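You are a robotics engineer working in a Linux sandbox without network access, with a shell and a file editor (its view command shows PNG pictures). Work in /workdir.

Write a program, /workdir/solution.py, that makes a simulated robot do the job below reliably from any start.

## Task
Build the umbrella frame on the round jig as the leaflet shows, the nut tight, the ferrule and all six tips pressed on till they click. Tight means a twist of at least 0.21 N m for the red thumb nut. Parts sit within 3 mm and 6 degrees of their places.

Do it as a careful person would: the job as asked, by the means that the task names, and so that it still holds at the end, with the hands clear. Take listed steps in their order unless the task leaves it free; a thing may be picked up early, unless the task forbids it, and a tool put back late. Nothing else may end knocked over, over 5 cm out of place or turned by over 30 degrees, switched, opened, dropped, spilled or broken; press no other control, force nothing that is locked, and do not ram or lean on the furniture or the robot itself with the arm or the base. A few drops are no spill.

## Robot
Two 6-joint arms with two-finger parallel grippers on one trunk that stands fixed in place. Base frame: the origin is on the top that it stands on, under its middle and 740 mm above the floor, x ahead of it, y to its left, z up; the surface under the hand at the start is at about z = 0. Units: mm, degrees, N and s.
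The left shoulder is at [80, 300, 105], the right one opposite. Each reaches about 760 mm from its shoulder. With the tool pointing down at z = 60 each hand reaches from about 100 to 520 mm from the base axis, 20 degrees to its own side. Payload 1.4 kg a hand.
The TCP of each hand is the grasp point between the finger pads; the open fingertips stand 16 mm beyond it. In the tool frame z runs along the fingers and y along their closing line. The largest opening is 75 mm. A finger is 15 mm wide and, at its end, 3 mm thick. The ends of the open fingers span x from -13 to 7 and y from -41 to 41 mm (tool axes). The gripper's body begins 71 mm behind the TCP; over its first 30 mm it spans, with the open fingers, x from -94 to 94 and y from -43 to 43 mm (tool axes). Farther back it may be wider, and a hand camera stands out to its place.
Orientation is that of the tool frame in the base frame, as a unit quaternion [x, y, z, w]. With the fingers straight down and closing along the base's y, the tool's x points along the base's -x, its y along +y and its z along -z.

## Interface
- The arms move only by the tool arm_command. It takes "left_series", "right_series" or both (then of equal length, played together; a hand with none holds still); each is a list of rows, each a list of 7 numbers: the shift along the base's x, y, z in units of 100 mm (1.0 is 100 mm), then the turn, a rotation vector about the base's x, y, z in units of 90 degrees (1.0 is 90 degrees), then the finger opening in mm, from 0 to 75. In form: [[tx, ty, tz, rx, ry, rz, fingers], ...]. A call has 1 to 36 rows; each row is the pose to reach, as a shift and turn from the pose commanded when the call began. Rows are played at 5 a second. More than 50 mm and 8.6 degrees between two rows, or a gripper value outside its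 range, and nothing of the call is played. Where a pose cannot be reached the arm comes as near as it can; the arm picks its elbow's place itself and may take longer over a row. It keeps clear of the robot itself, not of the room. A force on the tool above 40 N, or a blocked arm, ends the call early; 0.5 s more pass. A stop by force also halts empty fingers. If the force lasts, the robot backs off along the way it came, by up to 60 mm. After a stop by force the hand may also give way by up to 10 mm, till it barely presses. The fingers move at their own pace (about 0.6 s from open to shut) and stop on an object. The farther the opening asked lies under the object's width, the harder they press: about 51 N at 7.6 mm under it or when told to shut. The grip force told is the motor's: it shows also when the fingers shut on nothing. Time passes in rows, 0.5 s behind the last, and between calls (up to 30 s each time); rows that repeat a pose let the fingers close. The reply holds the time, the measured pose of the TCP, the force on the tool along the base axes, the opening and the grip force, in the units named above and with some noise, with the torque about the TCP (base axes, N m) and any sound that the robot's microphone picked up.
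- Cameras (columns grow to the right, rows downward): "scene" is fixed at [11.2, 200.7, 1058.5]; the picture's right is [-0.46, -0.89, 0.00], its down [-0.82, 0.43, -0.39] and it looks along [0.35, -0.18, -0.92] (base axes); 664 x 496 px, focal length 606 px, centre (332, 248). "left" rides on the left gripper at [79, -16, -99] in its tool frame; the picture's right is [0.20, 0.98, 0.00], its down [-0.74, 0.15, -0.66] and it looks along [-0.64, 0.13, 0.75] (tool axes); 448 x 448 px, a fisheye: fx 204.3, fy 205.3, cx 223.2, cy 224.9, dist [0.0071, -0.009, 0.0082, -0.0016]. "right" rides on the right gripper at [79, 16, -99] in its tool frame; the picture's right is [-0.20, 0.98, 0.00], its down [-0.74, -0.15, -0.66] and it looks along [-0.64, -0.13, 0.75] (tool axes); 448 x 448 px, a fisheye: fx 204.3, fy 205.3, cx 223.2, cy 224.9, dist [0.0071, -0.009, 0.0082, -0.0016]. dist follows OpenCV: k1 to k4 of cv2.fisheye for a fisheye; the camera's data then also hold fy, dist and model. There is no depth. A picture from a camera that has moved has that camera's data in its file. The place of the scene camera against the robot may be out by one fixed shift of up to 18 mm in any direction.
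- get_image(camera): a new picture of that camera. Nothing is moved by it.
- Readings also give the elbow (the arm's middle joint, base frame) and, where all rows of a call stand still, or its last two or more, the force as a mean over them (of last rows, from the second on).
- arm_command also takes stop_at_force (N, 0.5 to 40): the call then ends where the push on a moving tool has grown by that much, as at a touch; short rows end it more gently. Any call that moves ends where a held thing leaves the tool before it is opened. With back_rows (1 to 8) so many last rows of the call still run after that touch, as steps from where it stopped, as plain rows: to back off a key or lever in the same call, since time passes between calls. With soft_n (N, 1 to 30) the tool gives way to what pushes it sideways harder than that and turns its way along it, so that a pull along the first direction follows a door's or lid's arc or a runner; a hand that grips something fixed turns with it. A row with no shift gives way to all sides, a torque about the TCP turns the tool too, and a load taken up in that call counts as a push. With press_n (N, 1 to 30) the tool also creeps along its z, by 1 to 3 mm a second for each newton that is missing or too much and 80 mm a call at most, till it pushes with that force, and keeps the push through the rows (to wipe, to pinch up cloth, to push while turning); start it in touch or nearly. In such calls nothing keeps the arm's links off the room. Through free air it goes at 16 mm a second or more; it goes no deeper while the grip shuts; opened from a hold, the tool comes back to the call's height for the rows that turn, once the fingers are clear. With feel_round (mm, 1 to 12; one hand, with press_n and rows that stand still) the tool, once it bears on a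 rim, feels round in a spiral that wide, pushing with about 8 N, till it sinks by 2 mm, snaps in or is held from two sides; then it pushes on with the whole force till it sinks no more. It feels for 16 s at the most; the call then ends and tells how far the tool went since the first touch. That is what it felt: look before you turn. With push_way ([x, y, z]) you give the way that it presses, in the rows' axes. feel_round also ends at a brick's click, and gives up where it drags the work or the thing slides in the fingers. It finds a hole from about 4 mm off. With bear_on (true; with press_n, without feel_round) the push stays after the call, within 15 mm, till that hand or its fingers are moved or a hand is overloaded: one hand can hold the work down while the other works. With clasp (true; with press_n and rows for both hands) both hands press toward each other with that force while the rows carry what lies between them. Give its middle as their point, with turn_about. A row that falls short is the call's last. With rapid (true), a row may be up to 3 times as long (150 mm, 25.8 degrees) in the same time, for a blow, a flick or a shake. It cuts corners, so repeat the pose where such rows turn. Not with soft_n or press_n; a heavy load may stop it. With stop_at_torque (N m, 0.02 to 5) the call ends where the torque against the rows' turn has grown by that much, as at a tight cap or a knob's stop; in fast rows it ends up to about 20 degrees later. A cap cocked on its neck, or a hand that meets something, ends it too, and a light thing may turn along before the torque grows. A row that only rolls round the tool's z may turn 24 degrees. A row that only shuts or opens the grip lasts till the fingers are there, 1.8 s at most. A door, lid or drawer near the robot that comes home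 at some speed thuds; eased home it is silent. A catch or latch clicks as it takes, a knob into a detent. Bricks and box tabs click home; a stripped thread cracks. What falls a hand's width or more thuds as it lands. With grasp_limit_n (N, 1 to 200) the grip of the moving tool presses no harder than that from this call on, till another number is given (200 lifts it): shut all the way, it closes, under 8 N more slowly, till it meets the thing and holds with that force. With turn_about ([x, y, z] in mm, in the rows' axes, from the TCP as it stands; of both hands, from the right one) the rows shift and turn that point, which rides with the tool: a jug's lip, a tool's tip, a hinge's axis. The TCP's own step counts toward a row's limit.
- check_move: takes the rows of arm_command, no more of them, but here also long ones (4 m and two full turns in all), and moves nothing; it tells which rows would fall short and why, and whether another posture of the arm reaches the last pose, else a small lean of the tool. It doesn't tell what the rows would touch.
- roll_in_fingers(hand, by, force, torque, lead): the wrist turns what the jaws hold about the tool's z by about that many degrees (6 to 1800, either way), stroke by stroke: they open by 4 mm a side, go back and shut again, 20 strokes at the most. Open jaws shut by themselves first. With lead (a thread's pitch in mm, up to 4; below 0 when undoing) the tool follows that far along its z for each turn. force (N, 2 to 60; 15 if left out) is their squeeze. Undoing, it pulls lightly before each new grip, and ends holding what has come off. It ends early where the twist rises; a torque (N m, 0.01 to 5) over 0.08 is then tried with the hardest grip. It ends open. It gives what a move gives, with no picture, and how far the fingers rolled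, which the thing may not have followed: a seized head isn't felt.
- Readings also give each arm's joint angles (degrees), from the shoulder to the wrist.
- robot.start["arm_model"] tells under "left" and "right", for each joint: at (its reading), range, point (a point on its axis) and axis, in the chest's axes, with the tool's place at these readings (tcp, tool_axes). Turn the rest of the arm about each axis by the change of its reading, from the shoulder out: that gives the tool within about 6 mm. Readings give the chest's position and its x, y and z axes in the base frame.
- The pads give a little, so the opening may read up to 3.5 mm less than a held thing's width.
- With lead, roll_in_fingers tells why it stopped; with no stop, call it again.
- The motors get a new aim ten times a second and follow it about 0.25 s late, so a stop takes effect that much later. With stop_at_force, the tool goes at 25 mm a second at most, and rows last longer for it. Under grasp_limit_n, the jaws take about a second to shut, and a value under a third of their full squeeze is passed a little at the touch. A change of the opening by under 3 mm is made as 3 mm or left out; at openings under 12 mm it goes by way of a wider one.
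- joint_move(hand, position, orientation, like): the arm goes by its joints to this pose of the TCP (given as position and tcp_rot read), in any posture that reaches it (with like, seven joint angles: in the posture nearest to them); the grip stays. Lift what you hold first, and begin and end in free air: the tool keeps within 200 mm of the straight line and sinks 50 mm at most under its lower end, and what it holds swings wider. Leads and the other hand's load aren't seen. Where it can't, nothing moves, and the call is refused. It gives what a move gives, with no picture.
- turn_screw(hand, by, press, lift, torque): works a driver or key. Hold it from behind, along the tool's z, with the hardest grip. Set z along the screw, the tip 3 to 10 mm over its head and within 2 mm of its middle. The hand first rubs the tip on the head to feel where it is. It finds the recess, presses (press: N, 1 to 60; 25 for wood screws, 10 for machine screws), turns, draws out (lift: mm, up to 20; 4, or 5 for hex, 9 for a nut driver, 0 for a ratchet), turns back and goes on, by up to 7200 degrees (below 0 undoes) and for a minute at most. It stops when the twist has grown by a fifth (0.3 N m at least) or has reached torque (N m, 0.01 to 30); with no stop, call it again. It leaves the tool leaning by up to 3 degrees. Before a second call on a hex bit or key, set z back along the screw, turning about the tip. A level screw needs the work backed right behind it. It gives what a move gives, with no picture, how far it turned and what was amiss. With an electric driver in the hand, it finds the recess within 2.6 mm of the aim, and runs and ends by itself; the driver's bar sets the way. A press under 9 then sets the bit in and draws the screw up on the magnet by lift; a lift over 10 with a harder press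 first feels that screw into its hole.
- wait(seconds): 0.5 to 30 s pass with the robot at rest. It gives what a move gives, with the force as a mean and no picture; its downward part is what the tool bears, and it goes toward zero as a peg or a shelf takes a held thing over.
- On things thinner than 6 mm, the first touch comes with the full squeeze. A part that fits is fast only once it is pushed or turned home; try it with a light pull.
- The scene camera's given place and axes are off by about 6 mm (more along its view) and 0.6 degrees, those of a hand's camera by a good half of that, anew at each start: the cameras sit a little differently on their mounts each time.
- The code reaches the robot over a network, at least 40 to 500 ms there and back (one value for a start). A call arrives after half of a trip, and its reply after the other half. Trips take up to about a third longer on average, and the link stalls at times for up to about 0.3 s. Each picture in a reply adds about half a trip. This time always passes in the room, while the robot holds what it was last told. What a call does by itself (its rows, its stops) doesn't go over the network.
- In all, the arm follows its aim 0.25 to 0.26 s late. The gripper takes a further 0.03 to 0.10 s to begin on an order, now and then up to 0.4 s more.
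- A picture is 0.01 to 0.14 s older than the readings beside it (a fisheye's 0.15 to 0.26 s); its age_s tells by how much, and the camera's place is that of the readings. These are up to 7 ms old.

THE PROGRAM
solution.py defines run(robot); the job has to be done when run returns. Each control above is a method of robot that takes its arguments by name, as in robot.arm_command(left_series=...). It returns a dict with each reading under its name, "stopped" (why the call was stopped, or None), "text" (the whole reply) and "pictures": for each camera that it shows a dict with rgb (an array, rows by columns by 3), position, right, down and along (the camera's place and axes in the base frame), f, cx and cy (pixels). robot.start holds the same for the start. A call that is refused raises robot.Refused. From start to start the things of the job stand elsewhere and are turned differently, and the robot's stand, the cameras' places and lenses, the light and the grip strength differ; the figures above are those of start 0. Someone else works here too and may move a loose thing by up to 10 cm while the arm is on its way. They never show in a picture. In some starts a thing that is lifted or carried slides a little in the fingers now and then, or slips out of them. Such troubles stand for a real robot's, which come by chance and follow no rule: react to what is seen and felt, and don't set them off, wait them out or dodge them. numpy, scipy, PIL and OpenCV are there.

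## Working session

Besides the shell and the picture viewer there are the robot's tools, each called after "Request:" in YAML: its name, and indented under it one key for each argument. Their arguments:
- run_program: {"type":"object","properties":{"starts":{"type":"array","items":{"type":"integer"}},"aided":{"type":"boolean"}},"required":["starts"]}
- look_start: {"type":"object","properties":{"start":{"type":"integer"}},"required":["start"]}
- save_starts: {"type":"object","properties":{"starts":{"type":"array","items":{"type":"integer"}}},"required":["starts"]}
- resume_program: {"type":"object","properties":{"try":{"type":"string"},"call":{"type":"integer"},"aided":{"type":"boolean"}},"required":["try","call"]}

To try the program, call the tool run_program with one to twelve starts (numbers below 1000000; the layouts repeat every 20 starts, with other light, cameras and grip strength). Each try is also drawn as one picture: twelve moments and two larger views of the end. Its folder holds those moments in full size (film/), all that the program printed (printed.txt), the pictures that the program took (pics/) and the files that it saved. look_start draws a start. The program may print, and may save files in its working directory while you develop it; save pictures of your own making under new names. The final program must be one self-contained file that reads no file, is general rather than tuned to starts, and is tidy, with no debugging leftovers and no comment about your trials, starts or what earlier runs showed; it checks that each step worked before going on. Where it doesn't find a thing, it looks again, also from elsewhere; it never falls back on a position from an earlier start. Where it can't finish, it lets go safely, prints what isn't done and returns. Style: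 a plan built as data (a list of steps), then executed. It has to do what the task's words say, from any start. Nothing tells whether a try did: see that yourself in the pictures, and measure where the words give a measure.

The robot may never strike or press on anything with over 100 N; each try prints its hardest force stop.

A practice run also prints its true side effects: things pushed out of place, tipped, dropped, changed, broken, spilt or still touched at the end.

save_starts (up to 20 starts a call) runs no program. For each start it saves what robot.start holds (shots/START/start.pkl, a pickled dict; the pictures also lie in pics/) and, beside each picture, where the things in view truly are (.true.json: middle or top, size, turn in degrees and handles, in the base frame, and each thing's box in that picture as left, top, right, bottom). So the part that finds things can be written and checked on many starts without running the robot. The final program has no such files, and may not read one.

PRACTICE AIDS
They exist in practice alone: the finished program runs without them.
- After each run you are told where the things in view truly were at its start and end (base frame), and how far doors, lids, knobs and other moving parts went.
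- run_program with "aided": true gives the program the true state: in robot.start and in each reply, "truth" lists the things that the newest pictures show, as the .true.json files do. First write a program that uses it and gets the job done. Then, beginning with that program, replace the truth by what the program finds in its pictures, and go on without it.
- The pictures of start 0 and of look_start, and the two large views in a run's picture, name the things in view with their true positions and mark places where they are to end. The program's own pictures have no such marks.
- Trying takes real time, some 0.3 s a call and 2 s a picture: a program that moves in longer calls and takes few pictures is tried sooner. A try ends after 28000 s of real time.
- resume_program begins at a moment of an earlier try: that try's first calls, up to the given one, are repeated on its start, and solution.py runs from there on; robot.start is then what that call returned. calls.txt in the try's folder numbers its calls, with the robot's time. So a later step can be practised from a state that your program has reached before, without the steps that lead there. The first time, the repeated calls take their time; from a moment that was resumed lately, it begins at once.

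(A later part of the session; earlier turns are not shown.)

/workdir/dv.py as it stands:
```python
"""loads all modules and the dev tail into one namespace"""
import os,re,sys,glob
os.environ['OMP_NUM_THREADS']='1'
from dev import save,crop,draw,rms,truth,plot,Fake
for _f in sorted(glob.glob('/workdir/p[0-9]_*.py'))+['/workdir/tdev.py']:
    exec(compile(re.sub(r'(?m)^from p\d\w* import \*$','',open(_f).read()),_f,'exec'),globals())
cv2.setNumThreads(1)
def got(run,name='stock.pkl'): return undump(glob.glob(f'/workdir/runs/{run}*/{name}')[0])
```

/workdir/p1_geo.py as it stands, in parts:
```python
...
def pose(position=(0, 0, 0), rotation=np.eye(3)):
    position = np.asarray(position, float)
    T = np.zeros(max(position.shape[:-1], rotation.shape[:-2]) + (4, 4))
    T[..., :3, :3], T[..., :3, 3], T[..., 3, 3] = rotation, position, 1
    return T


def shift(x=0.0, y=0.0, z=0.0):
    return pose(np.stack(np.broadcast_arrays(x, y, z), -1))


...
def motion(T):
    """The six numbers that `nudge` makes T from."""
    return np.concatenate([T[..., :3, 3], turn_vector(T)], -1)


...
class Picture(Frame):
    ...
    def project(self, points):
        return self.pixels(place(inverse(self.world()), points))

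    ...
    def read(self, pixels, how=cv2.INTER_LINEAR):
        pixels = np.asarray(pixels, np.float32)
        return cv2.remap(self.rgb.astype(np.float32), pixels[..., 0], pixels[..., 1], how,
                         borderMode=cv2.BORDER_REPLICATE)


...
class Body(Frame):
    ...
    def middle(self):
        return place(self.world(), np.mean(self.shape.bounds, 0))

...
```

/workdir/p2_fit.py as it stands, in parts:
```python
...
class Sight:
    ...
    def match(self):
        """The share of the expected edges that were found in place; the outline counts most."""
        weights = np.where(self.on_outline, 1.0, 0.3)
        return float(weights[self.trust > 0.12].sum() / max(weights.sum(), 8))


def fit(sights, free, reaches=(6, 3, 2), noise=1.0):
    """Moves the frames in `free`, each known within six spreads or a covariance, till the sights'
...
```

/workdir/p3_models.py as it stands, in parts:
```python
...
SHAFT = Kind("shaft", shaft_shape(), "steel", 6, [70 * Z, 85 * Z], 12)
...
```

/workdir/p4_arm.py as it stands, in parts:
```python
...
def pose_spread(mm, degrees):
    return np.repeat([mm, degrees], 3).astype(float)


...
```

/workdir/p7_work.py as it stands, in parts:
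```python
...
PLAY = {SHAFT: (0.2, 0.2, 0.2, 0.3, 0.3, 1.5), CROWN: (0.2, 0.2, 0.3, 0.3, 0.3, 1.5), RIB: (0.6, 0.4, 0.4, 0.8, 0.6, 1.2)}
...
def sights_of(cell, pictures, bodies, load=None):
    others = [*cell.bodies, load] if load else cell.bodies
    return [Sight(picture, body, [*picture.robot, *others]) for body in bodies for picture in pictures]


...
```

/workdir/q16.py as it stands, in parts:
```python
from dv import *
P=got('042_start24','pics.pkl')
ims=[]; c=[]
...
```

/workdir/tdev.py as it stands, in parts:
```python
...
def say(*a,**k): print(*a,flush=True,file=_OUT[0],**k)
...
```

```bash
cd /workdir; for s in 41 42 43 45 48; do echo == $s; awk '/DONE nut tight/{p=1} /DONE ferrule home/{p=0} p' runs/045_start$s/say.txt | grep -v -E "witness|take|miss|first|DONE" | cut -c1-120 | awk 'NR>3' ; done | head -230
```

```text
== 41
  enter [-0.7 -0.2 -8.4 -0.3  0.1 -0.1] [0.1, 0.2, 1.2] []
  watch 568 50 86 0 0 89 86 [ 0.7  1.3 -9.4  0.6 -0.5  0.2] inhand [-0.1 -0.1 -1.3  1.6] 
  after 572 0.95 39 [-0.2 -0.2 -1.   0.   0.  -0. ]
press ferrule right [45. 28. 55. 76. 90.  1.] 30.0
  seen 0.8564516129032257 [-1.5  1.4  1.5  0.6 -0.2 -0.5]
  4.0 579 0.9 2.9 0.5 [-0.  1.  0.  1. -0.  0.] F 0.8 1.0 [] 
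  6.0 580 3.7 8.4 2.0 [-0.  2.  1.  0. -0. -0.] F 4.5 1.9 [] 
  8.0 581 4.5 7.3 1.6 [-0.  2.  1.  1. -0. -0.] F 10.7 2.1 [] 
  10.0 582 5.2 9.5 1.9 [ 0.  3.  2.  1. -0. -0.] F 8.7 1.3 [] 
  12.0 583 5.6 9.8 1.8 [ 0.  4.  2.  1. -0. -0.] F 12.3 0.2 [] 
  14.0 584 6.3 9.8 1.6 [ 0.  5.  2.  2. -0. -0.] F 15.9 3.5 [] 
  16.0 585 6.9 10.2 1.9 [-0.  5.  2.  2. -1.  0.] F 13.7 2.1 [] 
  18.0 586 7.3 10.2 1.9 [-0.  6.  3.  3. -1.  0.] F 18.1 0.4 [] 
  20.0 587 8.1 11.2 2.0 [-0.  7.  3.  3. -1.  0.] F 18.8 1.8 [] 
  22.0 588 10.0 12.5 2.3 [ 0.  7.  3.  4. -1.  0.] F 21.7 0.4 [] 
  24.0 589 10.6 12.6 2.5 [ 0.  8.  4.  4. -1.  0.] F 21.3 3.0 [] 
  26.0 590 13.6 13.5 3.1 [ 0.  8.  4.  5. -1.  0.] F 21.3 4.9 [] 
  28.0 591 15.3 13.9 3.5 [-0.  8.  4.  5. -1.  0.] F 23.5 3.6 [] 
SETBACK ferrule home 592 the ferrule did not click
press ferrule left [45. 26. 57. 75. 90. -0.] 28.0
  seen 0.8098360655737704 [-1.6  1.7  0.2  0.6  0.4 -0.3]
  4.0 606 -0.1 1.9 0.3 [ 0.  1.  0.  1. -0. -0.] F 7.7 6.2 [] 
  6.0 607 0.7 1.9 0.3 [ 0.  2.  1.  2. -0. -0.] F 5.7 1.8 [] 
  8.0 608 1.1 2.0 0.4 [ 0.  2.  1.  2. -0. -0.] F 7.7 1.2 [] 
  10.0 609 1.7 1.9 0.1 [-0.  3.  1.  3. -0. -0.] F 8.8 0.5 [] 
  12.0 610 2.2 2.4 0.4 [ 0.  4.  2.  3.  0. -0.] F 10.6 0.8 [] 
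  14.0 611 2.9 2.8 0.5 [ 0.  4.  2.  3.  0. -0.] F 9.2 6.0 [] 
  16.0 612 3.2 2.4 0.4 [-0.  5.  3.  4.  0. -0.] F 14.4 0.5 [] 
  18.0 613 4.0 3.3 0.6 [ 0.  5.  3.  4.  0. -0.] F 16.7 1.7 [] 
  20.0 614 4.7 4.3 0.9 [ 0.  6.  4.  4.  0. -0.] F 15.1 4.5 [] 
  22.0 615 6.4 5.3 1.1 [ 0.  7.  4.  5.  0. -0.] F 21.2 0.3 [] 
  24.0 616 7.3 6.3 1.3 [ 0.  7.  4.  5.  0. -0.] F 22.5 1.2 [] 
  26.0 617 8.6 6.8 1.3 [ 0.  8.  4.  6.  0. -0.] F 24.3 0.8 [] 
  28.0 618 22.9 19.8 6.2 [0. 0. 0. 0. 0. 0.] F -4.3 8.4 ['snap'] stopped in row 2 (left hand): the force on the tool pas
== 42
  watch 539 86 87 0 0 93 94 [ 0.2 -0.5 -7.6 -1.5  0.3  0.3] inhand [-0.  -0.1 -0.8  2.3] 
  after 543 1.00 39 [-0.   0.3 -0.3 -0.  -0.1 -0. ]
press ferrule right [40. 18. 69. 72. 87. -4.] 32.0
  seen 0.9370967741935483 [-0.6  0.   0.7  0.6  0.1 -0.4]
  4.0 553 0.6 0.7 0.5 [-0.  2. -0.  2. -0. -0.] F -0.9 5.6 [] 
  6.0 554 0.8 1.0 0.7 [-0.  3. -0.  3. -0. -0.] F 6.3 1.6 [] 
  8.0 555 1.1 1.0 0.6 [-0.  3.  0.  3. -0.  0.] F 7.9 0.6 [] 
  10.0 556 1.8 0.8 0.6 [-0.  3.  1.  4. -0. -0.] F 6.0 4.4 [] 
  12.0 557 2.1 1.1 0.6 [-0.  4.  1.  4. -0.  0.] F 9.8 0.8 [] 
  14.0 558 2.6 1.0 0.7 [-0.  4.  2.  4. -1.  0.] F 12.8 1.8 [] 
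  16.0 559 3.4 1.5 0.8 [-0.  5.  2.  5. -1.  0.] F 12.3 2.1 [] 
  18.0 560 4.0 2.7 1.0 [ 0.  5.  3.  5. -1.  0.] F 16.4 0.7 [] 
  20.0 561 4.5 2.2 1.2 [-0.  6.  3.  6. -1.  0.] F 18.1 1.0 [] 
  22.0 562 5.1 3.2 1.2 [ 0.  6.  4.  6. -1.  1.] F 19.0 0.7 [] 
  24.0 563 7.1 3.3 1.2 [ 0.  7.  4.  7. -1.  0.] F 22.8 0.3 [] 
  26.0 564 9.4 3.3 1.2 [ 0.  7.  4.  8. -1.  0.] F 23.9 0.9 [] 
  28.0 565 11.6 3.7 1.1 [ 0.  8.  4.  8. -1.  0.] F 24.8 2.1 [] 
  30.0 566 12.1 3.5 1.3 [ 0.  8.  5.  9. -1.  1.] F 25.8 1.0 [] 
  32.0 567 12.4 3.4 1.3 [ 0.  9.  5.  9. -1.  1.] F 26.9 1.0 [] 
  34.0 568 12.8 3.0 1.4 [-0.  9.  6.  9. -1.  0.] F 30.1 1.2 [] 
SETBACK ferrule home 569 the ferrule did not click
press ferrule right [41. 19. 69. 72. 88. -5.] 32.0
  seen 0.965079365079365 [-0.  -2.1 -0.8 -0.2 -0.   0.4]
  4.0 585 2.0 3.0 0.9 [0. 1. 1. 0. 0. 0.] F -2.6 6.0 [] 
  6.0 586 2.6 0.9 0.5 [ 0.  1.  1.  1.  0. -0.] F 8.1 3.5 [] 
  8.0 587 4.2 6.5 1.4 [ 0.  2.  1.  1.  0. -0.] F 7.1 1.3 [] 
  10.0 588 4.6 6.6 1.5 [ 0.  3.  2.  1.  0. -0.] F 10.4 0.6 [] 
  12.0 589 5.4 6.8 1.2 [ 0.  4.  2.  2.  0. -0.] F 13.2 0.5 [] 
  14.0 590 5.9 6.9 1.1 [ 0.  4.  2.  3.  0. -0.] F 14.1 1.1 [] 
  16.0 591 6.9 8.9 1.8 [-0.  4.  3.  2.  0. -0.] F 13.9 3.6 [] 
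  18.0 592 7.2 8.8 1.6 [ 0.  5.  3.  3.  1. -0.] F 18.8 2.4 [] 
  20.0 593 7.8 9.2 1.9 [-0.  6.  4.  3.  1. -0.] F 18.6 3.3 [] 
  22.0 594 9.6 10.5 2.0 [-0.  6.  4.  4.  1. -0.] F 20.3 1.1 [] 
  24.0 595 11.2 10.7 2.5 [-0.  6.  4.  4.  1. -0.] F 22.8 3.0 [] 
  26.0 596 14.1 11.4 3.0 [-0.  7.  5.  5.  1. -0.] F 23.4 2.1 [] 
SETBACK ferrule home 597 the ferrule did not click
press ferrule right [40. 19. 69. 72. 87. -5.] 32.0
  seen 0.9532258064516128 [ 0.5  2.2  1.4  0.4 -0.1 -0.3]
  4.0 610 0.6 1.2 0.3 [-0.  1.  1.  1. -0. -0.] F 5.4 1.2 [] 
  6.0 611 1.0 1.5 0.3 [-0.  2.  1.  2. -0. -0.] F 5.1 0.9 [] 
  8.0 612 1.4 1.8 0.2 [-0.  2.  1.  2. -0. -0.] F 6.2 0.8 [] 
  10.0 613 1.7 2.2 0.3 [-0.  3.  2.  2. -0. -0.] F 8.5 1.3 [] 
  12.0 614 2.0 2.5 0.4 [-0.  3.  2.  3. -0. -0.] F 11.8 1.6 [] 
  14.0 615 2.3 2.8 0.5 [-0.  4.  3.  3. -0. -0.] F 13.4 1.5 [] 
  16.0 616 2.9 3.0 0.5 [-0.  4.  3.  4. -0. -0.] F 14.7 1.2 [] 
  18.0 617 3.3 2.7 0.3 [-0.  5.  3.  5. -0. -0.] F 17.3 0.4 [] 
  20.0 618 3.8 2.8 0.2 [-0.  6.  3.  5.  0. -0.] F 18.7 1.1 [] 
  22.0 619 4.8 4.4 0.5 [-0.  6.  4.  6. -0. -0.] F 20.8 1.3 ['snap'] 
== 43
  watch 599 90 81 0 0 92 93 [-0.3 -0.5 -9.5 -0.2 -3.   0. ] inhand [ 0.9 -0.2 -1.5  0.1] 
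  after 603 0.96 57 [-0.4 -0.  -0.6 -0.1 -0.5 -0. ]
press ferrule right [27.  7. 83. 69. 88. -4.] 36.0
  seen 0.8868852459016392 [ 0.7 -1.1  1.2 -0.2  0.1  0.1]
  4.0 612 -0.4 1.0 0.3 [0. 1. 1. 1. 0. 0.] F 5.6 0.5 [] 
  6.0 613 -0.1 0.8 0.5 [0. 2. 1. 2. 0. 0.] F 6.0 1.4 [] 
  8.0 614 0.5 0.7 0.5 [0. 2. 1. 3. 0. 0.] F 7.8 1.3 [] 
  10.0 615 0.6 0.2 0.3 [ 0.  2.  2.  3.  0. -0.] F 7.9 2.0 [] 
  12.0 616 1.0 0.5 0.2 [ 0.  3.  2.  3.  0. -0.] F 11.5 0.2 [] 
  14.0 617 1.6 0.2 0.4 [ 0.  3.  3.  4.  1. -0.] F 13.1 1.3 [] 
  16.0 618 2.6 0.7 0.7 [ 0.  4.  3.  5.  1. -0.] F 14.6 1.3 [] 
  18.0 619 3.1 1.0 0.5 [ 0.  4.  3.  5.  1. -0.] F 17.6 0.7 [] 
  20.0 620 3.8 0.6 0.5 [ 0.  5.  4.  6.  1. -0.] F 20.2 0.7 [] 
  22.0 621 6.3 1.5 0.5 [ 0.  5.  4.  6.  1. -0.] F 21.9 0.4 [] 
  24.0 622 8.7 1.2 0.7 [ 0.  5.  5.  6.  1. -0.] F 23.4 1.7 [] 
  26.0 623 9.1 0.8 0.5 [ 0.  6.  5.  7.  1. -0.] F 24.2 0.6 [] 
  28.0 624 9.5 0.9 0.5 [ 0.  6.  5.  8.  1. -0.] F 26.3 1.5 [] 
  30.0 625 9.7 1.3 0.6 [ 0.  7.  6.  8.  1. -0.] F 27.9 1.4 [] 
  32.0 626 9.9 1.0 0.7 [ 0.  7.  6.  9.  1. -0.] F 31.9 1.0 [] 
  34.0 627 10.1 1.9 0.7 [ 0.  8.  7.  9.  1. -0.] F 32.6 0.4 [] 
  36.0 628 10.4 2.2 0.8 [-0.  8.  7.  9.  1. -0.] F 34.7 0.5 [] 
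  38.0 629 10.5 2.0 0.7 [ 0.  9.  7. 10.  1. -0.] F 37.4 2.9 [] 
SETBACK ferrule home 630 the ferrule did not click
press ferrule right [27.  7. 83. 69. 88. -4.] 36.0
  seen 0.9435483870967742 [-0.6  0.1 -0.2  0.3  0.  -0.1]
  4.0 641 -0.2 0.8 0.5 [ 0.  1.  0.  1. -0. -0.] F 4.5 0.9 [] 
  6.0 642 0.1 0.8 0.3 [-0.  2.  1.  2. -0. -0.] F 6.2 0.9 [] 
  8.0 643 0.2 1.4 0.4 [ 0.  2.  1.  2. -0. -0.] F 7.7 1.1 [] 
  10.0 644 0.6 2.0 0.3 [ 0.  3.  2.  3.  0. -0.] F 6.8 3.5 [] 
  12.0 645 1.1 1.4 0.4 [ 0.  3.  2.  3.  0. -0.] F 11.2 1.0 [] 
  14.0 646 2.4 1.7 0.3 [ 0.  4.  2.  4.  0. -0.] F 12.1 1.1 [] 
  16.0 647 2.9 0.5 0.4 [ 0.  4.  3.  5.  0. -0.] F 15.9 2.0 [] 
  18.0 648 3.2 0.6 0.3 [ 0.  4.  3.  5.  0. -0.] F 16.9 0.6 [] 
  20.0 649 3.7 1.1 0.4 [ 0.  5.  4.  5.  0. -0.] F 19.2 0.7 [] 
  22.0 650 5.6 2.1 0.6 [ 0.  5.  4.  6.  1. -0.] F 21.1 0.1 [] 
  24.0 651 8.0 2.4 0.8 [-0.  5.  5.  6.  1. -0.] F 23.4 0.8 [] 
  26.0 652 9.3 2.1 0.7 [ 0.  6.  5.  7.  1. -0.] F 25.7 0.6 [] 
  28.0 653 9.5 2.2 0.7 [ 0.  7.  5.  7.  1. -0.] F 27.0 0.2 [] 
  30.0 654 9.9 2.9 0.7 [-0.  7.  5.  8.  1. -1.] F 28.0 0.8 [] 
  32.0 655 10.1 2.8 0.8 [-0.  7.  6.  8.  1. -1.] F 29.9 0.5 [] 
  34.0 656 10.3 3.1 0.8 [-0.  8.  6.  9.  1. -1.] F 32.7 0.4 [] 
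  36.0 657 10.7 3.5 0.8 [-0.  8.  7. 10.  1. -0.] F 33.7 2.0 [] 
  38.0 658 10.9 3.2 0.8 [-0.  9.  7. 10.  1. -1.] F 36.3 0.1 [] 
SETBACK ferrule home 659 the ferrule did not click
press ferrule right [27.  7. 83. 69. 88. -4.] 36.0
  seen 0.9126984126984127 [ 0.5  1.8  0.3  0.6  0.  -0.4]
  4.0 673 0.6 1.1 0.2 [-0.  1.  1.  1. -0. -0.] F 6.2 3.6 [] 
  6.0 674 0.9 1.3 0.2 [-0.  1.  1.  2. -0. -0.] F 7.0 2.7 [] 
  8.0 675 1.1 0.6 0.4 [-0.  2.  2.  2. -0. -0.] F 7.7 0.6 [] 
  10.0 676 1.4 0.5 0.3 [-0.  2.  2.  3. -0. -0.] F 8.6 1.7 [] 
  12.0 677 1.7 0.3 0.4 [-0.  3.  3.  3. -0. -0.] F 11.8 1.1 [] 
  14.0 678 2.3 1.0 0.2 [-0.  3.  3.  4. -0. -0.] F 13.7 1.5 [] 
  16.0 679 2.6 0.8 0.4 [-0.  3.  4.  4. -0. -0.] F 16.5 1.8 [] 
  18.0 680 34.8 26.8 10.4 [ 0.  1.  0.  0. -1. -0.] F 2.4 0.5 ['snap'] 
== 45
  watch 571 79 89 0 0 90 86 [ 1.3 -0.3 -8.6  1.1 -1.4  0.2] inhand [ 1.  -0.1 -0.9  1.1] 
  after 575 0.99 47 [-0.  -0.7 -0.8  0.2  0.2  0. ]
press ferrule right [38. 23. 63. 77. 87. -5.] 34.0
  seen 0.8499184339314845 [-0.6 -0.2  1.1  0.7  0.2 -0.3]
  4.0 583 0.1 0.4 0.2 [ 0.  1.  1.  0. -0. -0.] F 4.0 1.8 [] 
  6.0 584 0.7 1.0 0.2 [-0.  1.  1.  1. -0. -0.] F 3.9 1.0 [] 
  8.0 585 0.9 0.6 0.3 [-0.  2.  1.  2. -0. -0.] F 7.9 1.7 [] 
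  10.0 586 1.5 0.4 0.4 [-0.  3.  2.  2. -0. -0.] F 9.8 0.9 [] 
  12.0 587 2.0 0.4 0.5 [-0.  3.  2.  2. -1. -0.] F 10.8 1.8 [] 
  14.0 588 2.0 0.9 0.5 [-0.  4.  3.  3. -1. -0.] F 11.7 3.0 [] 
  16.0 589 2.8 0.5 0.7 [-0.  4.  3.  3. -1.  0.] F 13.2 0.8 [] 
  18.0 590 3.2 0.3 0.7 [-0.  5.  4.  3. -1.  0.] F 15.1 1.8 [] 
  20.0 591 3.8 0.4 0.9 [-0.  5.  4.  3. -1.  0.] F 17.1 1.1 [] 
  22.0 592 4.4 0.9 0.8 [-0.  6.  5.  4. -1.  0.] F 19.0 1.4 [] 
  24.0 593 6.2 2.4 1.1 [-0.  6.  5.  4. -1.  0.] F 21.0 0.9 [] 
  26.0 594 7.5 2.5 1.1 [-0.  7.  5.  4. -1.  0.] F 23.8 0.7 [] 
  28.0 595 11.0 2.5 1.4 [-0.  7.  5.  5. -1.  0.] F 24.0 0.3 ['snap'] 
== 48
  watch 534 92 94 12 0 91 90 [ 0.1 -0.5 -8.  -0.2 -0.1 -0.1] inhand [-0.5  0.1 -0.7  2.8] 
  after 538 1.00 39 [-0.3  0.2 -0.5  0.  -0.2 -0. ]
press ferrule right [ 38.  25.  60.  76.  81. -22.] 32.0
  seen 0.9950819672131148 [ 0.2  1.5 -0.3  0.3 -0.3  0.2]
  4.0 546 -0.2 0.7 0.3 [-0.  1.  1.  1.  0.  0.] F 1.2 4.8 [] 
  6.0 547 -0.2 1.0 0.2 [-0.  2.  1.  1.  0.  0.] F 5.4 1.5 [] 
  8.0 548 0.1 1.1 0.6 [-0.  2.  2.  2. -0.  0.] F 7.1 1.1 [] 
  10.0 549 0.5 1.2 0.6 [-0.  3.  2.  2. -0. -0.] F 9.0 0.1 [] 
  12.0 550 0.8 1.6 0.9 [-0.  3.  3.  2. -0.  0.] F 10.1 1.7 [] 
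  14.0 551 1.2 2.0 1.1 [-0.  3.  3.  3. -0.  0.] F 11.6 1.3 [] 
  16.0 552 2.1 3.2 1.0 [ 0.  4.  4.  3. -0.  0.] F 16.4 1.9 [] 
  18.0 553 2.5 3.5 1.2 [ 0.  5.  4.  4. -0.  0.] F 14.5 3.2 [] 
  20.0 554 2.7 2.9 1.2 [-0.  5.  4.  4. -0.  0.] F 18.6 1.3 [] 
  22.0 555 3.9 3.5 1.5 [-0.  6.  4.  5. -0.  0.] F 20.1 0.6 [] 
  24.0 556 5.1 4.0 1.7 [-0.  6.  5.  5. -0.  0.] F 22.6 0.4 [] 
  26.0 557 8.5 4.0 1.7 [-0.  7.  5.  6. -0.  0.] F 23.4 0.9 [] 
  28.0 558 9.4 4.4 1.6 [-0.  8.  5.  7. -0.  0.] F 26.1 1.3 [] 
  30.0 559 9.7 3.8 1.7 [-0.  8.  6.  7. -0.  0.] F 30.2 1.7 [] 
  32.0 560 9.9 4.2 1.8 [-0.  9.  6.  8. -0.  0.] F 30.5 0.6 [] 
SETBACK ferrule home 561 the ferrule did not click
press ferrule right [41. 24. 61. 76. 98. 23.] 30.0
  seen 0.9852459016393442 [ 0.6 -0.6  0.2  0.2 -0.4 -0.2]
  4.0 574 1.3 1.1 0.2 [ 0.  1.  0.  1. -0. -0.] F 3.4 1.3 [] 
  6.0 575 1.6 1.4 0.1 [-0.  2.  1.  1. -0. -0.] F 6.2 3.0 [] 
  8.0 576 2.1 0.9 0.3 [-0.  2.  1.  2. -1. -0.] F 4.5 4.7 [] 
  10.0 577 2.2 1.4 0.3 [ 0.  3.  1.  3. -1.  0.] F 9.7 0.2 [] 
  12.0 578 2.3 2.2 0.5 [ 0.  4.  2.  3. -1.  0.] F 9.8 1.8 [] 
  14.0 579 2.2 1.7 0.7 [-0.  4.  2.  4. -1.  0.] F 15.6 3.2 [] 
  16.0 580 2.4 2.2 0.6 [-0.  5.  2.  4. -1. -0.] F 15.1 0.9 [] 
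  18.0 581 2.7 2.1 0.7 [-0.  6.  3.  5. -2. -0.] F 19.2 2.4 [] 
  20.0 582 3.0 3.1 0.8 [-0.  6.  3.  5. -2.  0.] F 19.1 1.5 [] 
  22.0 583 5.0 4.3 1.1 [-0.  7.  3.  5. -2. -0.] F 20.4 0.9 ['snap'] 
```

```bash
cd /workdir; cat > q23.py <<'E'
from dv import *
np.set_printoptions(precision=1,suppress=True,linewidth=170)
run,a,b=sys.argv[1],int(sys.argv[2]),int(sys.argv[3]); h=sys.argv[4]
for n,c,args,r in got(run,'log.pkl'):
    if a<=n<=b and c=='arm_command': print(n,r['clock'],np.array(r[h+'_position']),'w',r[h+'_grip_width'],'g',r[h+'_grasp_force'],'F',np.array(r[h+'_ft_force']),r.get('heard',''),(r['stopped'] or '')[:60])
E
python3 q23.py 045_start43 608 632 right; python3 q23.py 045_start43 670 682 right;  python3 q23.py 045_start42 610 621 right; grep -n "ferrule" runs/045_start43/*.txt | grep -v say.txt | cut -c1-300 | head
```

```text
608 1277.9 [ 361.4 -151.8  188.9] w 7.5 g 0.1 F [0.9 0.1 0.1]  
609 1280.4 [ 359.5 -152.8  191.7] w 7.5 g 0.1 F [-3.2 -1.9 -3. ]  
610 1282.8 [ 361.  -152.4  192.7] w 7.5 g 0.1 F [2.6 0.4 1.4]  
611 1284.3 [ 361.6 -152.   188.2] w 7.5 g 0.0 F [1.4 0.6 1.5]  
612 1285.7 [ 361.6 -152.5  187.5] w 7.8 g 0.0 F [-0.1  0.5  5.6]  
613 1286.9 [ 361.3 -152.7  187.1] w 7.8 g 0.2 F [-1.4  0.3  6. ]  
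614 1288.0 [ 361.1 -152.7  186.6] w 7.8 g 0.4 F [-1.1  0.7  7.8]  
615 1289.2 [ 360.6 -152.   186.5] w 7.8 g 0.1 F [-2.  -0.4  7.9]  
616 1290.4 [ 360.8 -151.8  186.1] w 7.8 g 1.0 F [ 0.2  0.1 11.5]  
617 1291.6 [ 360.8 -152.2  185.5] w 8.0 g 1.9 F [ 0.7  1.1 13.1]  
618 1292.7 [ 360.8 -151.5  184.5] w 8.0 g 1.5 F [-1.1  0.7 14.6]  
619 1293.9 [ 360.6 -151.2  184. ] w 8.0 g 1.8 F [-0.2  0.7 17.6]  
620 1295.1 [ 360.5 -151.6  183.3] w 8.0 g 1.8 F [ 0.4  0.6 20.2]  
621 1296.2 [ 359.5 -151.2  180.9] w 8.0 g 1.5 F [-0.1  0.4 21.9]  
622 1297.4 [ 359.8 -151.3  178.5] w 8.0 g 2.2 F [ 1.2  1.2 23.4]  
623 1298.6 [ 360.1 -151.5  178.1] w 8.0 g 2.3 F [-0.3  0.5 24.2]  
624 1299.8 [ 360.3 -151.4  177.7] w 8.0 g 2.9 F [-1.5  0.1 26.3]  
625 1301.0 [ 360.1 -151.   177.5] w 8.0 g 3.3 F [-1.4  0.1 27.9]  
626 1302.2 [ 360.2 -151.3  177.3] w 8.0 g 2.4 F [ 0.4  0.9 31.9]  
627 1303.3 [ 359.6 -150.6  177.1] w 8.0 g 3.0 F [-0.2 -0.3 32.6]  
628 1304.5 [ 359.4 -150.3  176.8] w 8.2 g 2.9 F [ 0.4  0.3 34.7]  
629 1305.7 [ 359.1 -150.9  176.7] w 8.2 g 3.2 F [ 2.1  2.  37.4]  
630 1307.8 [ 365.2 -150.   187.5] w 7.8 g 0.4 F [-0.1 -0.4  4.1]  
631 1309.4 [ 360.3 -151.8  204.7] w 7.5 g 0.1 F [-1.2 -1.2 -1.8]  
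632 1311.8 [235.3 -64.7 159.4] w 7.5 g 0.0 F [ 0.1 -0.1  1.6]  
670 1369.7 [ 360.8 -151.7  193.2] w 7.5 g 0.1 F [1.1 0.5 0.8]  
671 1372.0 [ 360.8 -150.3  189.9] w 7.5 g 0.0 F [ 0.8 -0.7  1.6]  
672 1373.4 [ 360.5 -150.3  186.7] w 7.8 g 0.1 F [1.1 0.1 0.7]  
673 1374.8 [ 359.4 -149.7  186.3] w 7.8 g 0.4 F [3.4 1.1 6.2]  
674 1375.9 [ 358.8 -149.9  186. ] w 7.8 g 0.8 F [2.6 0.6 7. ]  
675 1377.1 [ 359.2 -150.9  185.8] w 7.8 g 1.3 F [-0.4 -0.5  7.7]  
676 1378.3 [ 359.3 -150.7  185.5] w 7.8 g 1.0 F [-1.6 -0.5  8.6]  
677 1379.5 [ 360.  -150.9  185.2] w 8.0 g 1.2 F [ 1.  -0.4 11.8]  
678 1380.6 [ 359.5 -149.8  184.6] w 8.0 g 3.0 F [ 0.6  1.4 13.7]  
679 1381.8 [ 359.4 -150.   184.3] w 8.0 g 2.8 F [ 1.   1.5 16.5]  
680 1383.5 [ 336.2 -164.1  153. ] w 8.0 g 0.4 F [-0.2 -0.5  2.4] snap 
681 1385.1 [ 348.4 -157.7  174.5] w 8.0 g 0.1 F [-0.3  0.7 -1.2]  
682 1386.6 [ 360.5 -153.3  204.6] w 7.8 g 0.0 F [-1.5 -0.2 -1.4]  
610 1321.5 [360.8 -46.4 191.8] w 6.2 g 0.9 F [0.5 1.1 5.4]  
611 1322.7 [360.5 -46.1 191.4] w 6.2 g 0.7 F [0.7 0.6 5.1]  
612 1324.0 [360.4 -46.8 191. ] w 6.2 g 0.9 F [-0.8  0.1  6.2]  
613 1325.3 [359.9 -46.7 190.7] w 6.2 g 1.5 F [-0.5 -1.2  8.5]  
614 1326.6 [359.6 -46.5 190.4] w 6.2 g 1.5 F [ 1.5  0.4 11.8]  
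615 1327.9 [359.2 -46.5 190.1] w 6.2 g 1.2 F [ 1.2 -0.9 13.4]  
616 1329.2 [359.1 -46.6 189.5] w 6.2 g 1.2 F [-0.7 -1.  14.7]  
617 1330.5 [359.3 -45.9 189.1] w 6.2 g 1.3 F [ 0.1  0.4 17.3]  
618 1331.7 [359.2 -45.8 188.7] w 6.2 g 1.0 F [-0.4  1.  18.7]  
619 1333.0 [357.6 -45.8 187.6] w 6.2 g 2.1 F [-0.8 -1.  20.8] snap 
620 1334.9 [362.2 -46.5 193. ] w 5.9 g 0.0 F [1.5 2.4 1.6]  
621 1336.6 [362.1 -47.9 215.5] w 5.9 g 0.1 F [4.9 2.9 3.3]  
runs/045_start43/printed.txt:1:last ['ribs straight'] real 1992 cpu 112 ('ferrule home', 630, 'the ferrule did not click') ('ferrule home', 659, 'the ferrule did not click') ('tip 3', 794, 'the tip 3 did not click') ('tip 5', 915, 'the tip 5 did not click') ('tip 6', 996, 'the tip 6 did not click')
```

View /workdir/runs/045_start43/film.png

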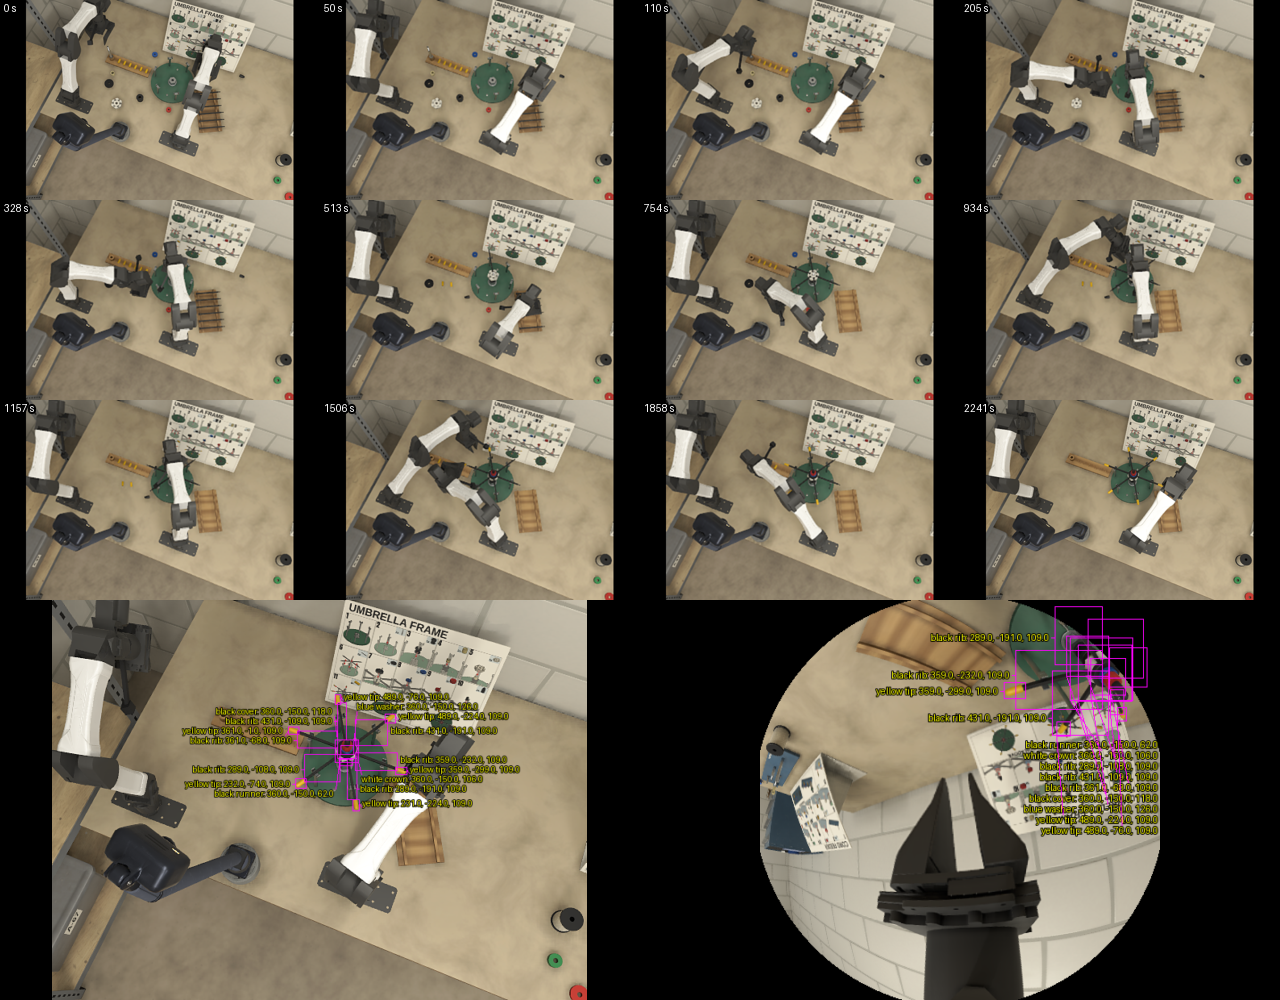

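```bash
cd /workdir; cat > q24.py <<'E'
from dv import *
np.set_printoptions(precision=1,suppress=True,linewidth=170)
run=sys.argv[1]; a,b=int(sys.argv[2]),int(sys.argv[3])
cell=got(run,'ferrulehome.pkl')['cell']; P=got(run,'pics.pkl'); fer=cell.placed['ferrule']; nut=cell.placed['nut']
ims=[]
for p in P:
    if a<=p.call<=b:
        best=None
        for z in (122,125,128,131):
            fer.pose=shift(z=z); nut.pose=shift(z=115); fer.parent.pose=fer.parent.expected
            s=sights_of(cell,[p],[fer,nut,cell.placed['washer'],fer.parent,cell.jig])
            fit(s[1:],{cell.jig:pose_spread(2,.4),fer.parent:PLAY[SHAFT]},(7,4,2)); fit(s,{fer:(.5,.5,2,3,3,.01),nut:(.2,.2,.5,.3,.3,.01),cell.jig:pose_spread(1,.2)},(4,3,2,1.5),.5)
            if best is None or s[0].match>best[0]: best=(s[0].match,len(s[0].points),motion(fer.pose),nut.pose[2,3],p.project(fer.middle()))
        print(p.call,p.arm.name,'%.2f'%best[0],best[1],best[2],'%.1f'%best[3])
        u,v=best[4].astype(int); im=cv2.getRectSubPix(p.rgb,(90,90),(float(u),float(v))); im=cv2.resize(im,None,fx=3,fy=3,interpolation=cv2.INTER_CUBIC); cv2.putText(im,str(p.call),(2,14),0,.5,(255,0,0)); ims.append(im)
ims=ims[:12]+[ims[0]*0]*(-len(ims[:12])%4)
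cv2.imwrite('v/a.png',np.vstack([np.hstack(ims[i:i+4]) for i in range(0,len(ims),4)])[...,::-1])
E
rm -f v/a.png; python3 q24.py 045_start43 598 720
```

```text
598 right 1.00 15 [ -0.1  -0.1 131.7   1.5  -1.2   0. ] 114.9
599 left 0.84 39 [ -0.3   0.1 131.    1.4  -0.9  -0. ] 115.3
603 right 0.95 56 [ -0.2   0.1 129.9  -1.1  -2.2  -0. ] 114.7
607 right 0.93 68 [  0.3  -0.1 128.8   1.1   0.8  -0. ] 115.0
633 right 0.98 67 [  0.   -0.1 129.    1.3   0.3  -0. ] 114.7
635 right 0.89 9 [ -0.1   0.  129.   -0.2  -0.2  -0. ] 115.4
638 right 0.94 69 [  0.1  -0.1 130.2   0.3  -0.6   0. ] 115.2
662 right 0.99 67 [  0.5   0.4 128.9   0.8   1.5  -0. ] 114.9
664 right 0.62 5 [  0.2   0.3 125.1  -1.3   0.7   0. ] 115.3
667 right 0.91 70 [ -0.    0.6 129.4  -0.6  -0.4  -0. ] 115.2
685 left 0.00 0 [  0.   0. 122.   0.   0.   0.] 115.0
699 left 0.00 0 [  0.   0. 122.   0.   0.   0.] 115.0
700 right 0.00 0 [  0.   0. 122.   0.   0.   0.] 115.0
702 left 0.00 0 [  0.   0. 122.   0.   0.   0.] 115.0
703 right 0.00 0 [  0.   0. 122.   0.   0.   0.] 115.0
705 left 0.00 0 [  0.   0. 122.   0.   0.   0.] 115.0
706 right 0.00 0 [  0.   0. 122.   0.   0.   0.] 115.0
715 left 0.00 0 [  0.   0. 122.   0.   0.   0.] 115.0
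719 right 0.00 0 [  0.   0. 122.   0.   0.   0.] 115.0
```

View /workdir/v/a.png

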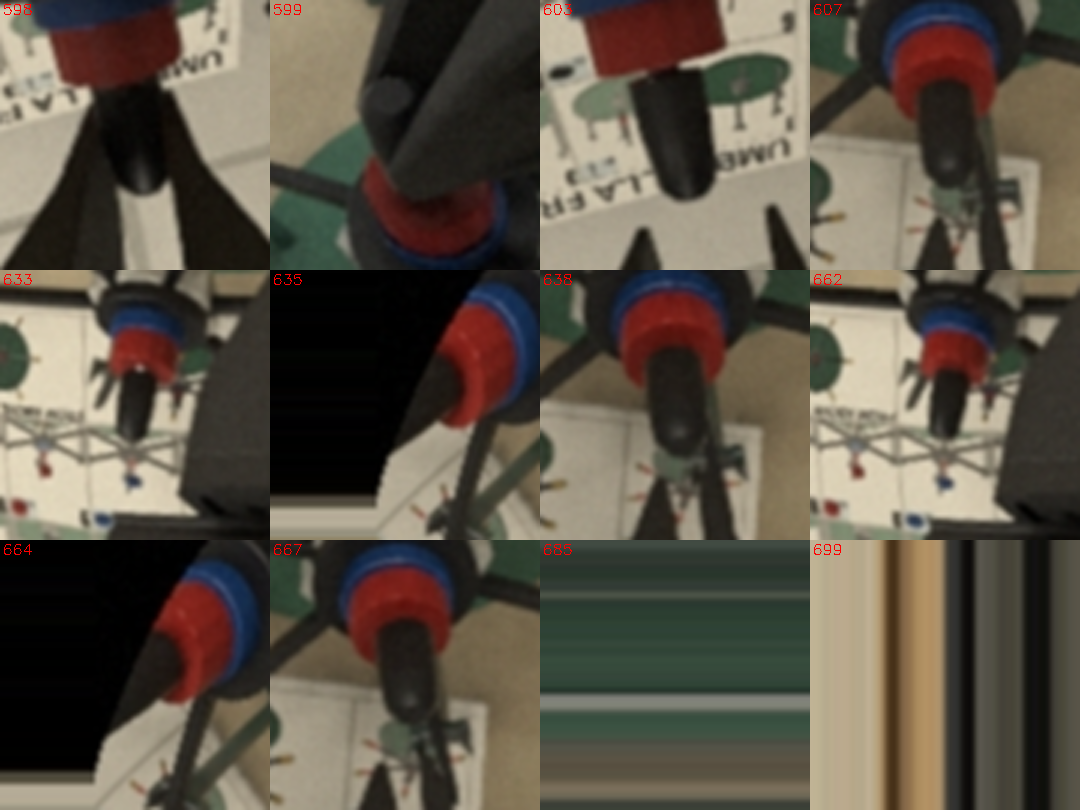

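```bash
cd /workdir; for s in 41 42 43 48; do echo == $s; python3 - $s <<'E'
import sys,re
t=open('runs/045_start%s/say.txt'%sys.argv[1]).read()
t=t[t.index('DONE ferrule home'):]
for blk in re.split(r'(?m)^(?=take tip)',t)[1:]:
    L=blk.split('\n')
    if 'did not click' in blk:
        for l in L:
            if re.match(r'  (first|watch|enter|\d)|SETB',l): print(l[:130])
E
done | head -150
```

```text
== 41
  first tilt 14 [ 17.  -6. 113.  59.  94. 106.]
  watch 666 96 96 95 97 0 0 0 0 97 89 [ 3.4  0.2 17.3 -0.6  0.5  1.3] inhand [-0.9 -0.5 -0.8 -0.1] 
  watch 669 98 95 95 97 0 0 0 0 89 91 [ 0.5 -0.6  3.6 -0.3 -0.6  0. ] inhand [-0.9 -0.4 -0.7 -0.7] 
  enter [ 0.9 -0.8 -5.1 -0.  -0.7 -0.2] [-1.1, 2.4, 0.7] []
  watch 674 100 93 92 85 62 0 0 0 92 93 [ 0.2  0.2 -4.8 -0.4 -1.4 -0.1] inhand [-0.6 -0.5 -1.  -1. ] 
  4.0 675 1.3 1.8 0.5 [ 1. -0. -0. -2. -4. -1.] F 4.0 0.8 [] 
  6.0 676 4.6 2.1 0.6 [ 1. -0. -0. -3. -5. -1.] F 6.2 1.3 [] 
  8.0 677 6.1 1.6 0.6 [0. 0. 0. 0. 0. 0.] F 8.1 1.0 [] row 2 (row 2: the arm would meet the other arm; short by 4.0 mm and 1.0 deg
SETBACK tip 2 678 the tip 2 did not click
SETBACK tip 2 681 the left arm was stopped: row 10 (row 10: joint 4 at its end (1 is at the shoulder); short by 4.0 mm and 2.0 deg
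SETBACK tip 2 682 the left arm was stopped: stopped in row 4 (left hand): the held thing left the tool; the commanded pose is now 
  first tilt 16 [ 17.  -7. 115.  57.  93. 106.]
  watch 701 92 92 15 40 0 0 0 0 93 74 [ 7.1 13.1 12.2 -3.7  1.8 -0.8] inhand [-0.4 -0.5 -0.6 -0.1] 
  watch 704 91 93 17 19 0 0 0 0 86 76 [-2.  -0.2  2.9  0.3 -0.7 -0.2] inhand [ 0.  -0.5 -0.8 -0.6] 
  watch 707 89 93 15 18 0 0 0 0 87 77 [-0.7  0.7  3.8 -0.2  0.   0.2] inhand [-0.1 -0.5 -0.7 -0.3] 
  enter [ 0.3  0.3 -7.5 -0.1  0.2  0.1] [0.1, 1.5, -0.1] []
  watch 711 88 93 22 25 78 0 0 0 82 72 [-2.5 -3.5 -7.1  1.5 -0.8 -0.1] inhand [-0.  -0.5 -0.8 -0.2] 
  4.0 712 15.9 4.4 4.0 [ 0.  0. -0. -0. -1. -0.] F 1.8 2.9 [] 
  6.0 713 34.6 7.6 6.1 [0. 0. 0. 0. 0. 0.] F 0.9 0.8 [] row 2 (row 2: the arm would meet the other arm; short by 6.0 mm and 1.0 de
SETBACK tip 2 714 the tip 2 did not click
== 42
  first tilt 60 [ 73.  34.  88.  17. 138. -43.]
  watch 695 96 84 83 97 0 0 0 0 95 95 [ 8.7  1.4 15.9 -0.5  0.7  0.2] inhand [ 1.7  0.1 -1.2 -0.1] 
  watch 699 97 95 88 96 0 0 0 0 91 94 [ 1.2 -0.6  3.2 -0.6 -0.1  0.6] inhand [ 1.9  0.1 -1.3 -0.9] 
  enter [-1.4  2.6 -1.8 -0.8 -1.5  0. ] [0.6, 3.3, -1.1] []
  watch 703 97 89 74 92 0 0 0 0 93 95 [ 0.2  1.5 -1.9  0.  -0.8 -0.3] inhand [ 1.8  0.1 -1.2 -0.5] 
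  4.0 704 -4.1 1.9 0.8 [-1. -0.  1.  4.  3.  0.] F 4.0 0.6 [] 
  6.0 705 -3.0 1.5 0.8 [-2.  0.  1.  6.  5.  1.] F 10.8 1.9 [] 
  8.0 706 -2.1 2.2 0.5 [-2.  0.  2.  6.  6.  0.] F 8.5 0.9 [] 
  10.0 707 -0.9 1.5 0.5 [-2.  0.  2.  8.  7.  0.] F 11.6 0.9 [] 
  12.0 708 0.0 1.4 0.5 [-3.  0.  2. 10.  9.  0.] F 9.9 0.9 [] 
  14.0 709 0.7 1.2 0.8 [-3.  0.  2. 11. 10.  0.] F 12.2 1.6 [] 
  16.0 710 1.6 0.8 0.8 [-3.  0.  2. 13. 11.  1.] F 15.4 1.4 [] 
  18.0 711 2.3 0.5 0.7 [-4.  0.  3. 14. 13.  1.] F 18.5 0.7 [] 
SETBACK tip 2 712 the tip 2 did not click
  first tilt 66 [30. 51. 63. 12. 46. 46.]
  watch 899 90 93 82 94 0 0 0 0 96 98 [ 7.2  1.2 13.5 -0.8  0.7 -0.5] inhand [ 0.6  0.3  0.2 -0.4] 
  watch 904 87 100 72 98 0 0 0 0 97 96 [ 1.2 -2.3  4.   0.4  0.5 -0.3] inhand [ 0.6  0.3  0.2 -0.1] 
  watch 907 89 96 74 98 0 0 0 0 96 94 [-0.2 -1.2  3.9  0.9  0.3 -0.1] inhand [0.6 0.3 0.  0.4] 
  enter [-2.2  1.4 -2.5 -0.5 -1.7  0.1] [3.4, -2.6, -0.5] []
  watch 914 82 90 41 88 0 0 0 0 91 95 [-2.  -3.9 -3.2  1.  -1.9  1.1] inhand [ 0.7  0.2 -0.2 -0.3] 
  4.0 915 -2.5 6.2 1.9 [ 0.  0.  1.  4. -3.  1.] F 5.2 1.3 [] 
  6.0 916 -1.9 7.6 1.6 [ 1.  1.  1.  5. -5.  0.] F 8.6 1.3 [] 
  8.0 917 -1.3 8.6 1.4 [ 1.  0.  2.  6. -6.  0.] F 6.3 0.6 [] 
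  10.0 918 -0.7 8.1 1.7 [ 1.  1.  1.  8. -7.  0.] F 14.2 1.6 [] 
  12.0 919 0.4 9.4 1.5 [ 1.  1.  2.  9. -8.  0.] F 13.2 2.3 [] 
  14.0 920 1.1 9.4 1.5 [  2.   1.   2.  10. -10.  -0.] F 15.5 0.9 [] 
  16.0 921 1.8 9.5 1.7 [  2.   1.   2.  12. -11.   0.] F 14.2 0.9 [] 
  18.0 922 2.3 10.9 1.9 [  2.   0.   3.  13. -12.   0.] F 18.2 1.8 [] 
  20.0 923 3.1 11.9 2.1 [  2.   1.   3.  15. -14.  -0.] F 19.7 1.8 [] 
SETBACK tip 6 924 the tip 6 did not click
== 43
  first tilt 28 [ 34.   1. 114.  64.  61.  60.]
  watch 769 100 100 0 91 0 54 0 0 89 89 [ 3.8  2.  14.4 -0.8 -0.2 -0.3] inhand [ 0.7 -0.  -1.1 -0. ] 
  watch 772 100 100 79 100 0 67 0 0 90 90 [-0.5 -2.5  6.3  0.9  0.5 -0. ] inhand [ 0.7 -0.  -1.5  0. ] 
  watch 775 100 100 25 81 0 61 0 0 81 89 [ -0.3 -12.    0.6   5.1  -0.2  -0.2] inhand [ 0.7 -0.1 -1.6  0.3] 
  watch 778 100 97 0 84 0 69 0 0 91 91 [ 0.7 14.5  4.2 -5.7 -0.4  0.1] inhand [ 0.9 -0.1 -1.7  0.8] 
  enter [-2.1  3.2 -2.7 -0.6 -0.9  0.7] [-3.3, 1.0, -1.1] []
  watch 784 100 95 75 60 0 71 0 0 93 90 [-3.   1.3 -2.2  1.2 -0.4  0.4] inhand [ 0.8 -0.1 -1.5  0. ] 
  4.0 785 -2.9 1.1 0.8 [-1. -0.  0. -3.  3. -0.] F 5.8 1.5 [] 
  6.0 786 -2.1 1.0 0.5 [-2. -0. -0. -4.  4. -0.] F 7.2 0.6 [] 
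  8.0 787 -1.2 1.3 0.7 [-2. -0. -0. -5.  6.  0.] F 10.5 1.5 [] 
  10.0 788 -0.7 2.2 0.6 [-2. -0. -1. -6.  7.  0.] F 9.5 0.4 [] 
  12.0 789 0.2 3.2 0.7 [-3. -0. -1. -8.  8.  0.] F 12.1 1.1 [] 
  14.0 790 0.7 3.8 1.0 [-3. -0. -1. -9. 10.  0.] F 16.2 1.8 [] 
  16.0 791 1.2 4.2 1.1 [ -4.  -0.  -1. -10.  11.  -0.] F 16.6 1.1 [] 
  18.0 792 1.9 5.3 1.5 [ -4.  -0.  -1. -11.  13.   0.] F 18.0 1.6 [] 
  20.0 793 3.0 6.1 1.6 [ -4.  -0.  -1. -12.  14.   0.] F 21.1 2.3 [] 
SETBACK tip 3 794 the tip 3 did not click
  first tilt 33 [ 21.   4. 113.  61. 123. -68.]
  watch 903 100 0 0 77 0 93 0 0 95 89 [10.4  3.7 15.  -1.7  0.7 -0.3] inhand [-0.3 -0.   0.2 -0.1] 
  watch 906 78 0 96 82 0 97 0 0 93 90 [ 0.1 -1.1  5.2  0.1  0.3  0.1] inhand [-0.3  0.   0.  -0.2] 
  enter [-0.8  0.7 -8.7 -0.2  0.1  0.5] [-0.8, -1.0, -0.9] []
  watch 912 84 0 62 87 0 94 0 0 92 92 [ 0.5  1.8 -9.2  0.6 -4.5  0.5] inhand [ 0.2 -0.  -0.3 -0.1] 
  4.0 913 10.5 4.2 2.5 [ 0. -0.  1. -1. -1. -0.] F 2.2 1.5 [] 
  6.0 914 25.3 7.4 3.7 [ 0. -0.  1. -2. -2. -0.] F 2.6 1.2 [] 
SETBACK tip 5 915 the tip 5 did not click
  first tilt 51 [ -2.  10. 114.   8.  71.  47.]
  watch 977 100 94 75 87 0 0 0 0 83 83 [ 4.4 -1.6 18.5 -1.3 -0.1 -0.6] inhand [-0.4 -0.2  0.   0.2] 
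  watch 981 91 97 80 85 0 0 0 0 87 81 [-0.9 -0.5  3.5 -0.4 -0.1 -1.7] inhand [-0.5 -0.3  0.2  0.4] 
  enter [-3.5 -1.8 -2.1  1.4 -1.6  0.1] [2.7, -1.0, 1.2] []
  watch 988 82 97 70 78 0 0 0 0 93 82 [ 0.1 -1.  -1.9  1.2 -0.1 -0.1] inhand [-0.3 -0.3  0.2  0.5] 
  4.0 989 -3.7 2.6 1.2 [ 1.  0.  1.  4. -4.  0.] F 3.5 1.2 [] 
  6.0 990 -2.7 2.3 0.9 [ 1.  0.  1.  6. -5. -0.] F 7.7 0.9 [] 
  8.0 991 -2.0 1.5 0.8 [ 2.  0.  1.  7. -7. -0.] F 8.1 0.9 [] 
  10.0 992 -0.6 1.1 0.4 [ 2.  0.  2.  9. -8. -0.] F 8.7 2.7 [] 
  12.0 993 0.6 1.9 0.5 [  2.   0.   2.  10. -10.  -1.] F 12.5 0.1 [] 
  14.0 994 1.4 2.0 0.1 [  3.   0.   3.  12. -11.  -0.] F 10.0 1.8 [] 
  16.0 995 2.3 1.5 0.3 [  3.   0.   3.  13. -13.  -0.] F 14.9 1.0 [] 
SETBACK tip 6 996 the tip 6 did not click
== 48
  first tilt 61 [ 73.  52.  56.  26. 135. -45.]
  watch 748 96 95 90 100 0 0 0 0 94 94 [ 6.5 -4.6 16.4 -1.3  0.4  1. ] inhand [-1.1 -0.1 -0.7  0.2] 
  watch 751 98 97 83 100 0 0 0 0 93 93 [ 0.9  0.3  3.4 -0.  -0.1  0.5] inhand [-1.4 -0.  -0.2  0.3] 
  enter [ 1.  -1.7 -1.6  0.7 -0.8 -0.1] [0.5, -4.4, 0.7] []
  watch 758 98 98 82 83 0 0 0 0 95 93 [ 1.6 -0.4 -2.1  0.7 -1.   0.8] inhand [-1.2 -0.  -0.2 -0.3] 
  4.0 759 -3.8 2.1 0.8 [-1. -0.  1.  3.  4.  0.] F 11.4 0.8 [] 
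  6.0 760 -2.9 2.0 0.8 [-1.  0.  1.  6.  5.  1.] F 6.1 0.9 [] 
  8.0 761 -2.0 3.4 0.6 [-2.  0.  1.  7.  7.  1.] F 7.5 0.9 [] 
  10.0 762 -0.8 4.2 0.8 [-2.  1.  1.  9.  8.  1.] F 11.8 0.8 [] 
  12.0 763 0.3 4.5 0.5 [-3.  0.  1. 10. 10.  1.] F 10.8 0.6 [] 
  14.0 764 1.2 3.8 0.6 [-3.  0.  2. 12. 11.  1.] F 6.3 2.2 [] 
  16.0 765 1.5 5.1 0.6 [-3.  0.  2. 13. 12.  1.] F 19.8 2.0 [] 
  18.0 766 2.3 5.5 0.9 [-4.  0.  2. 15. 14.  1.] F 18.2 0.7 [] 
SETBACK tip 5 767 the tip 5 did not click
```

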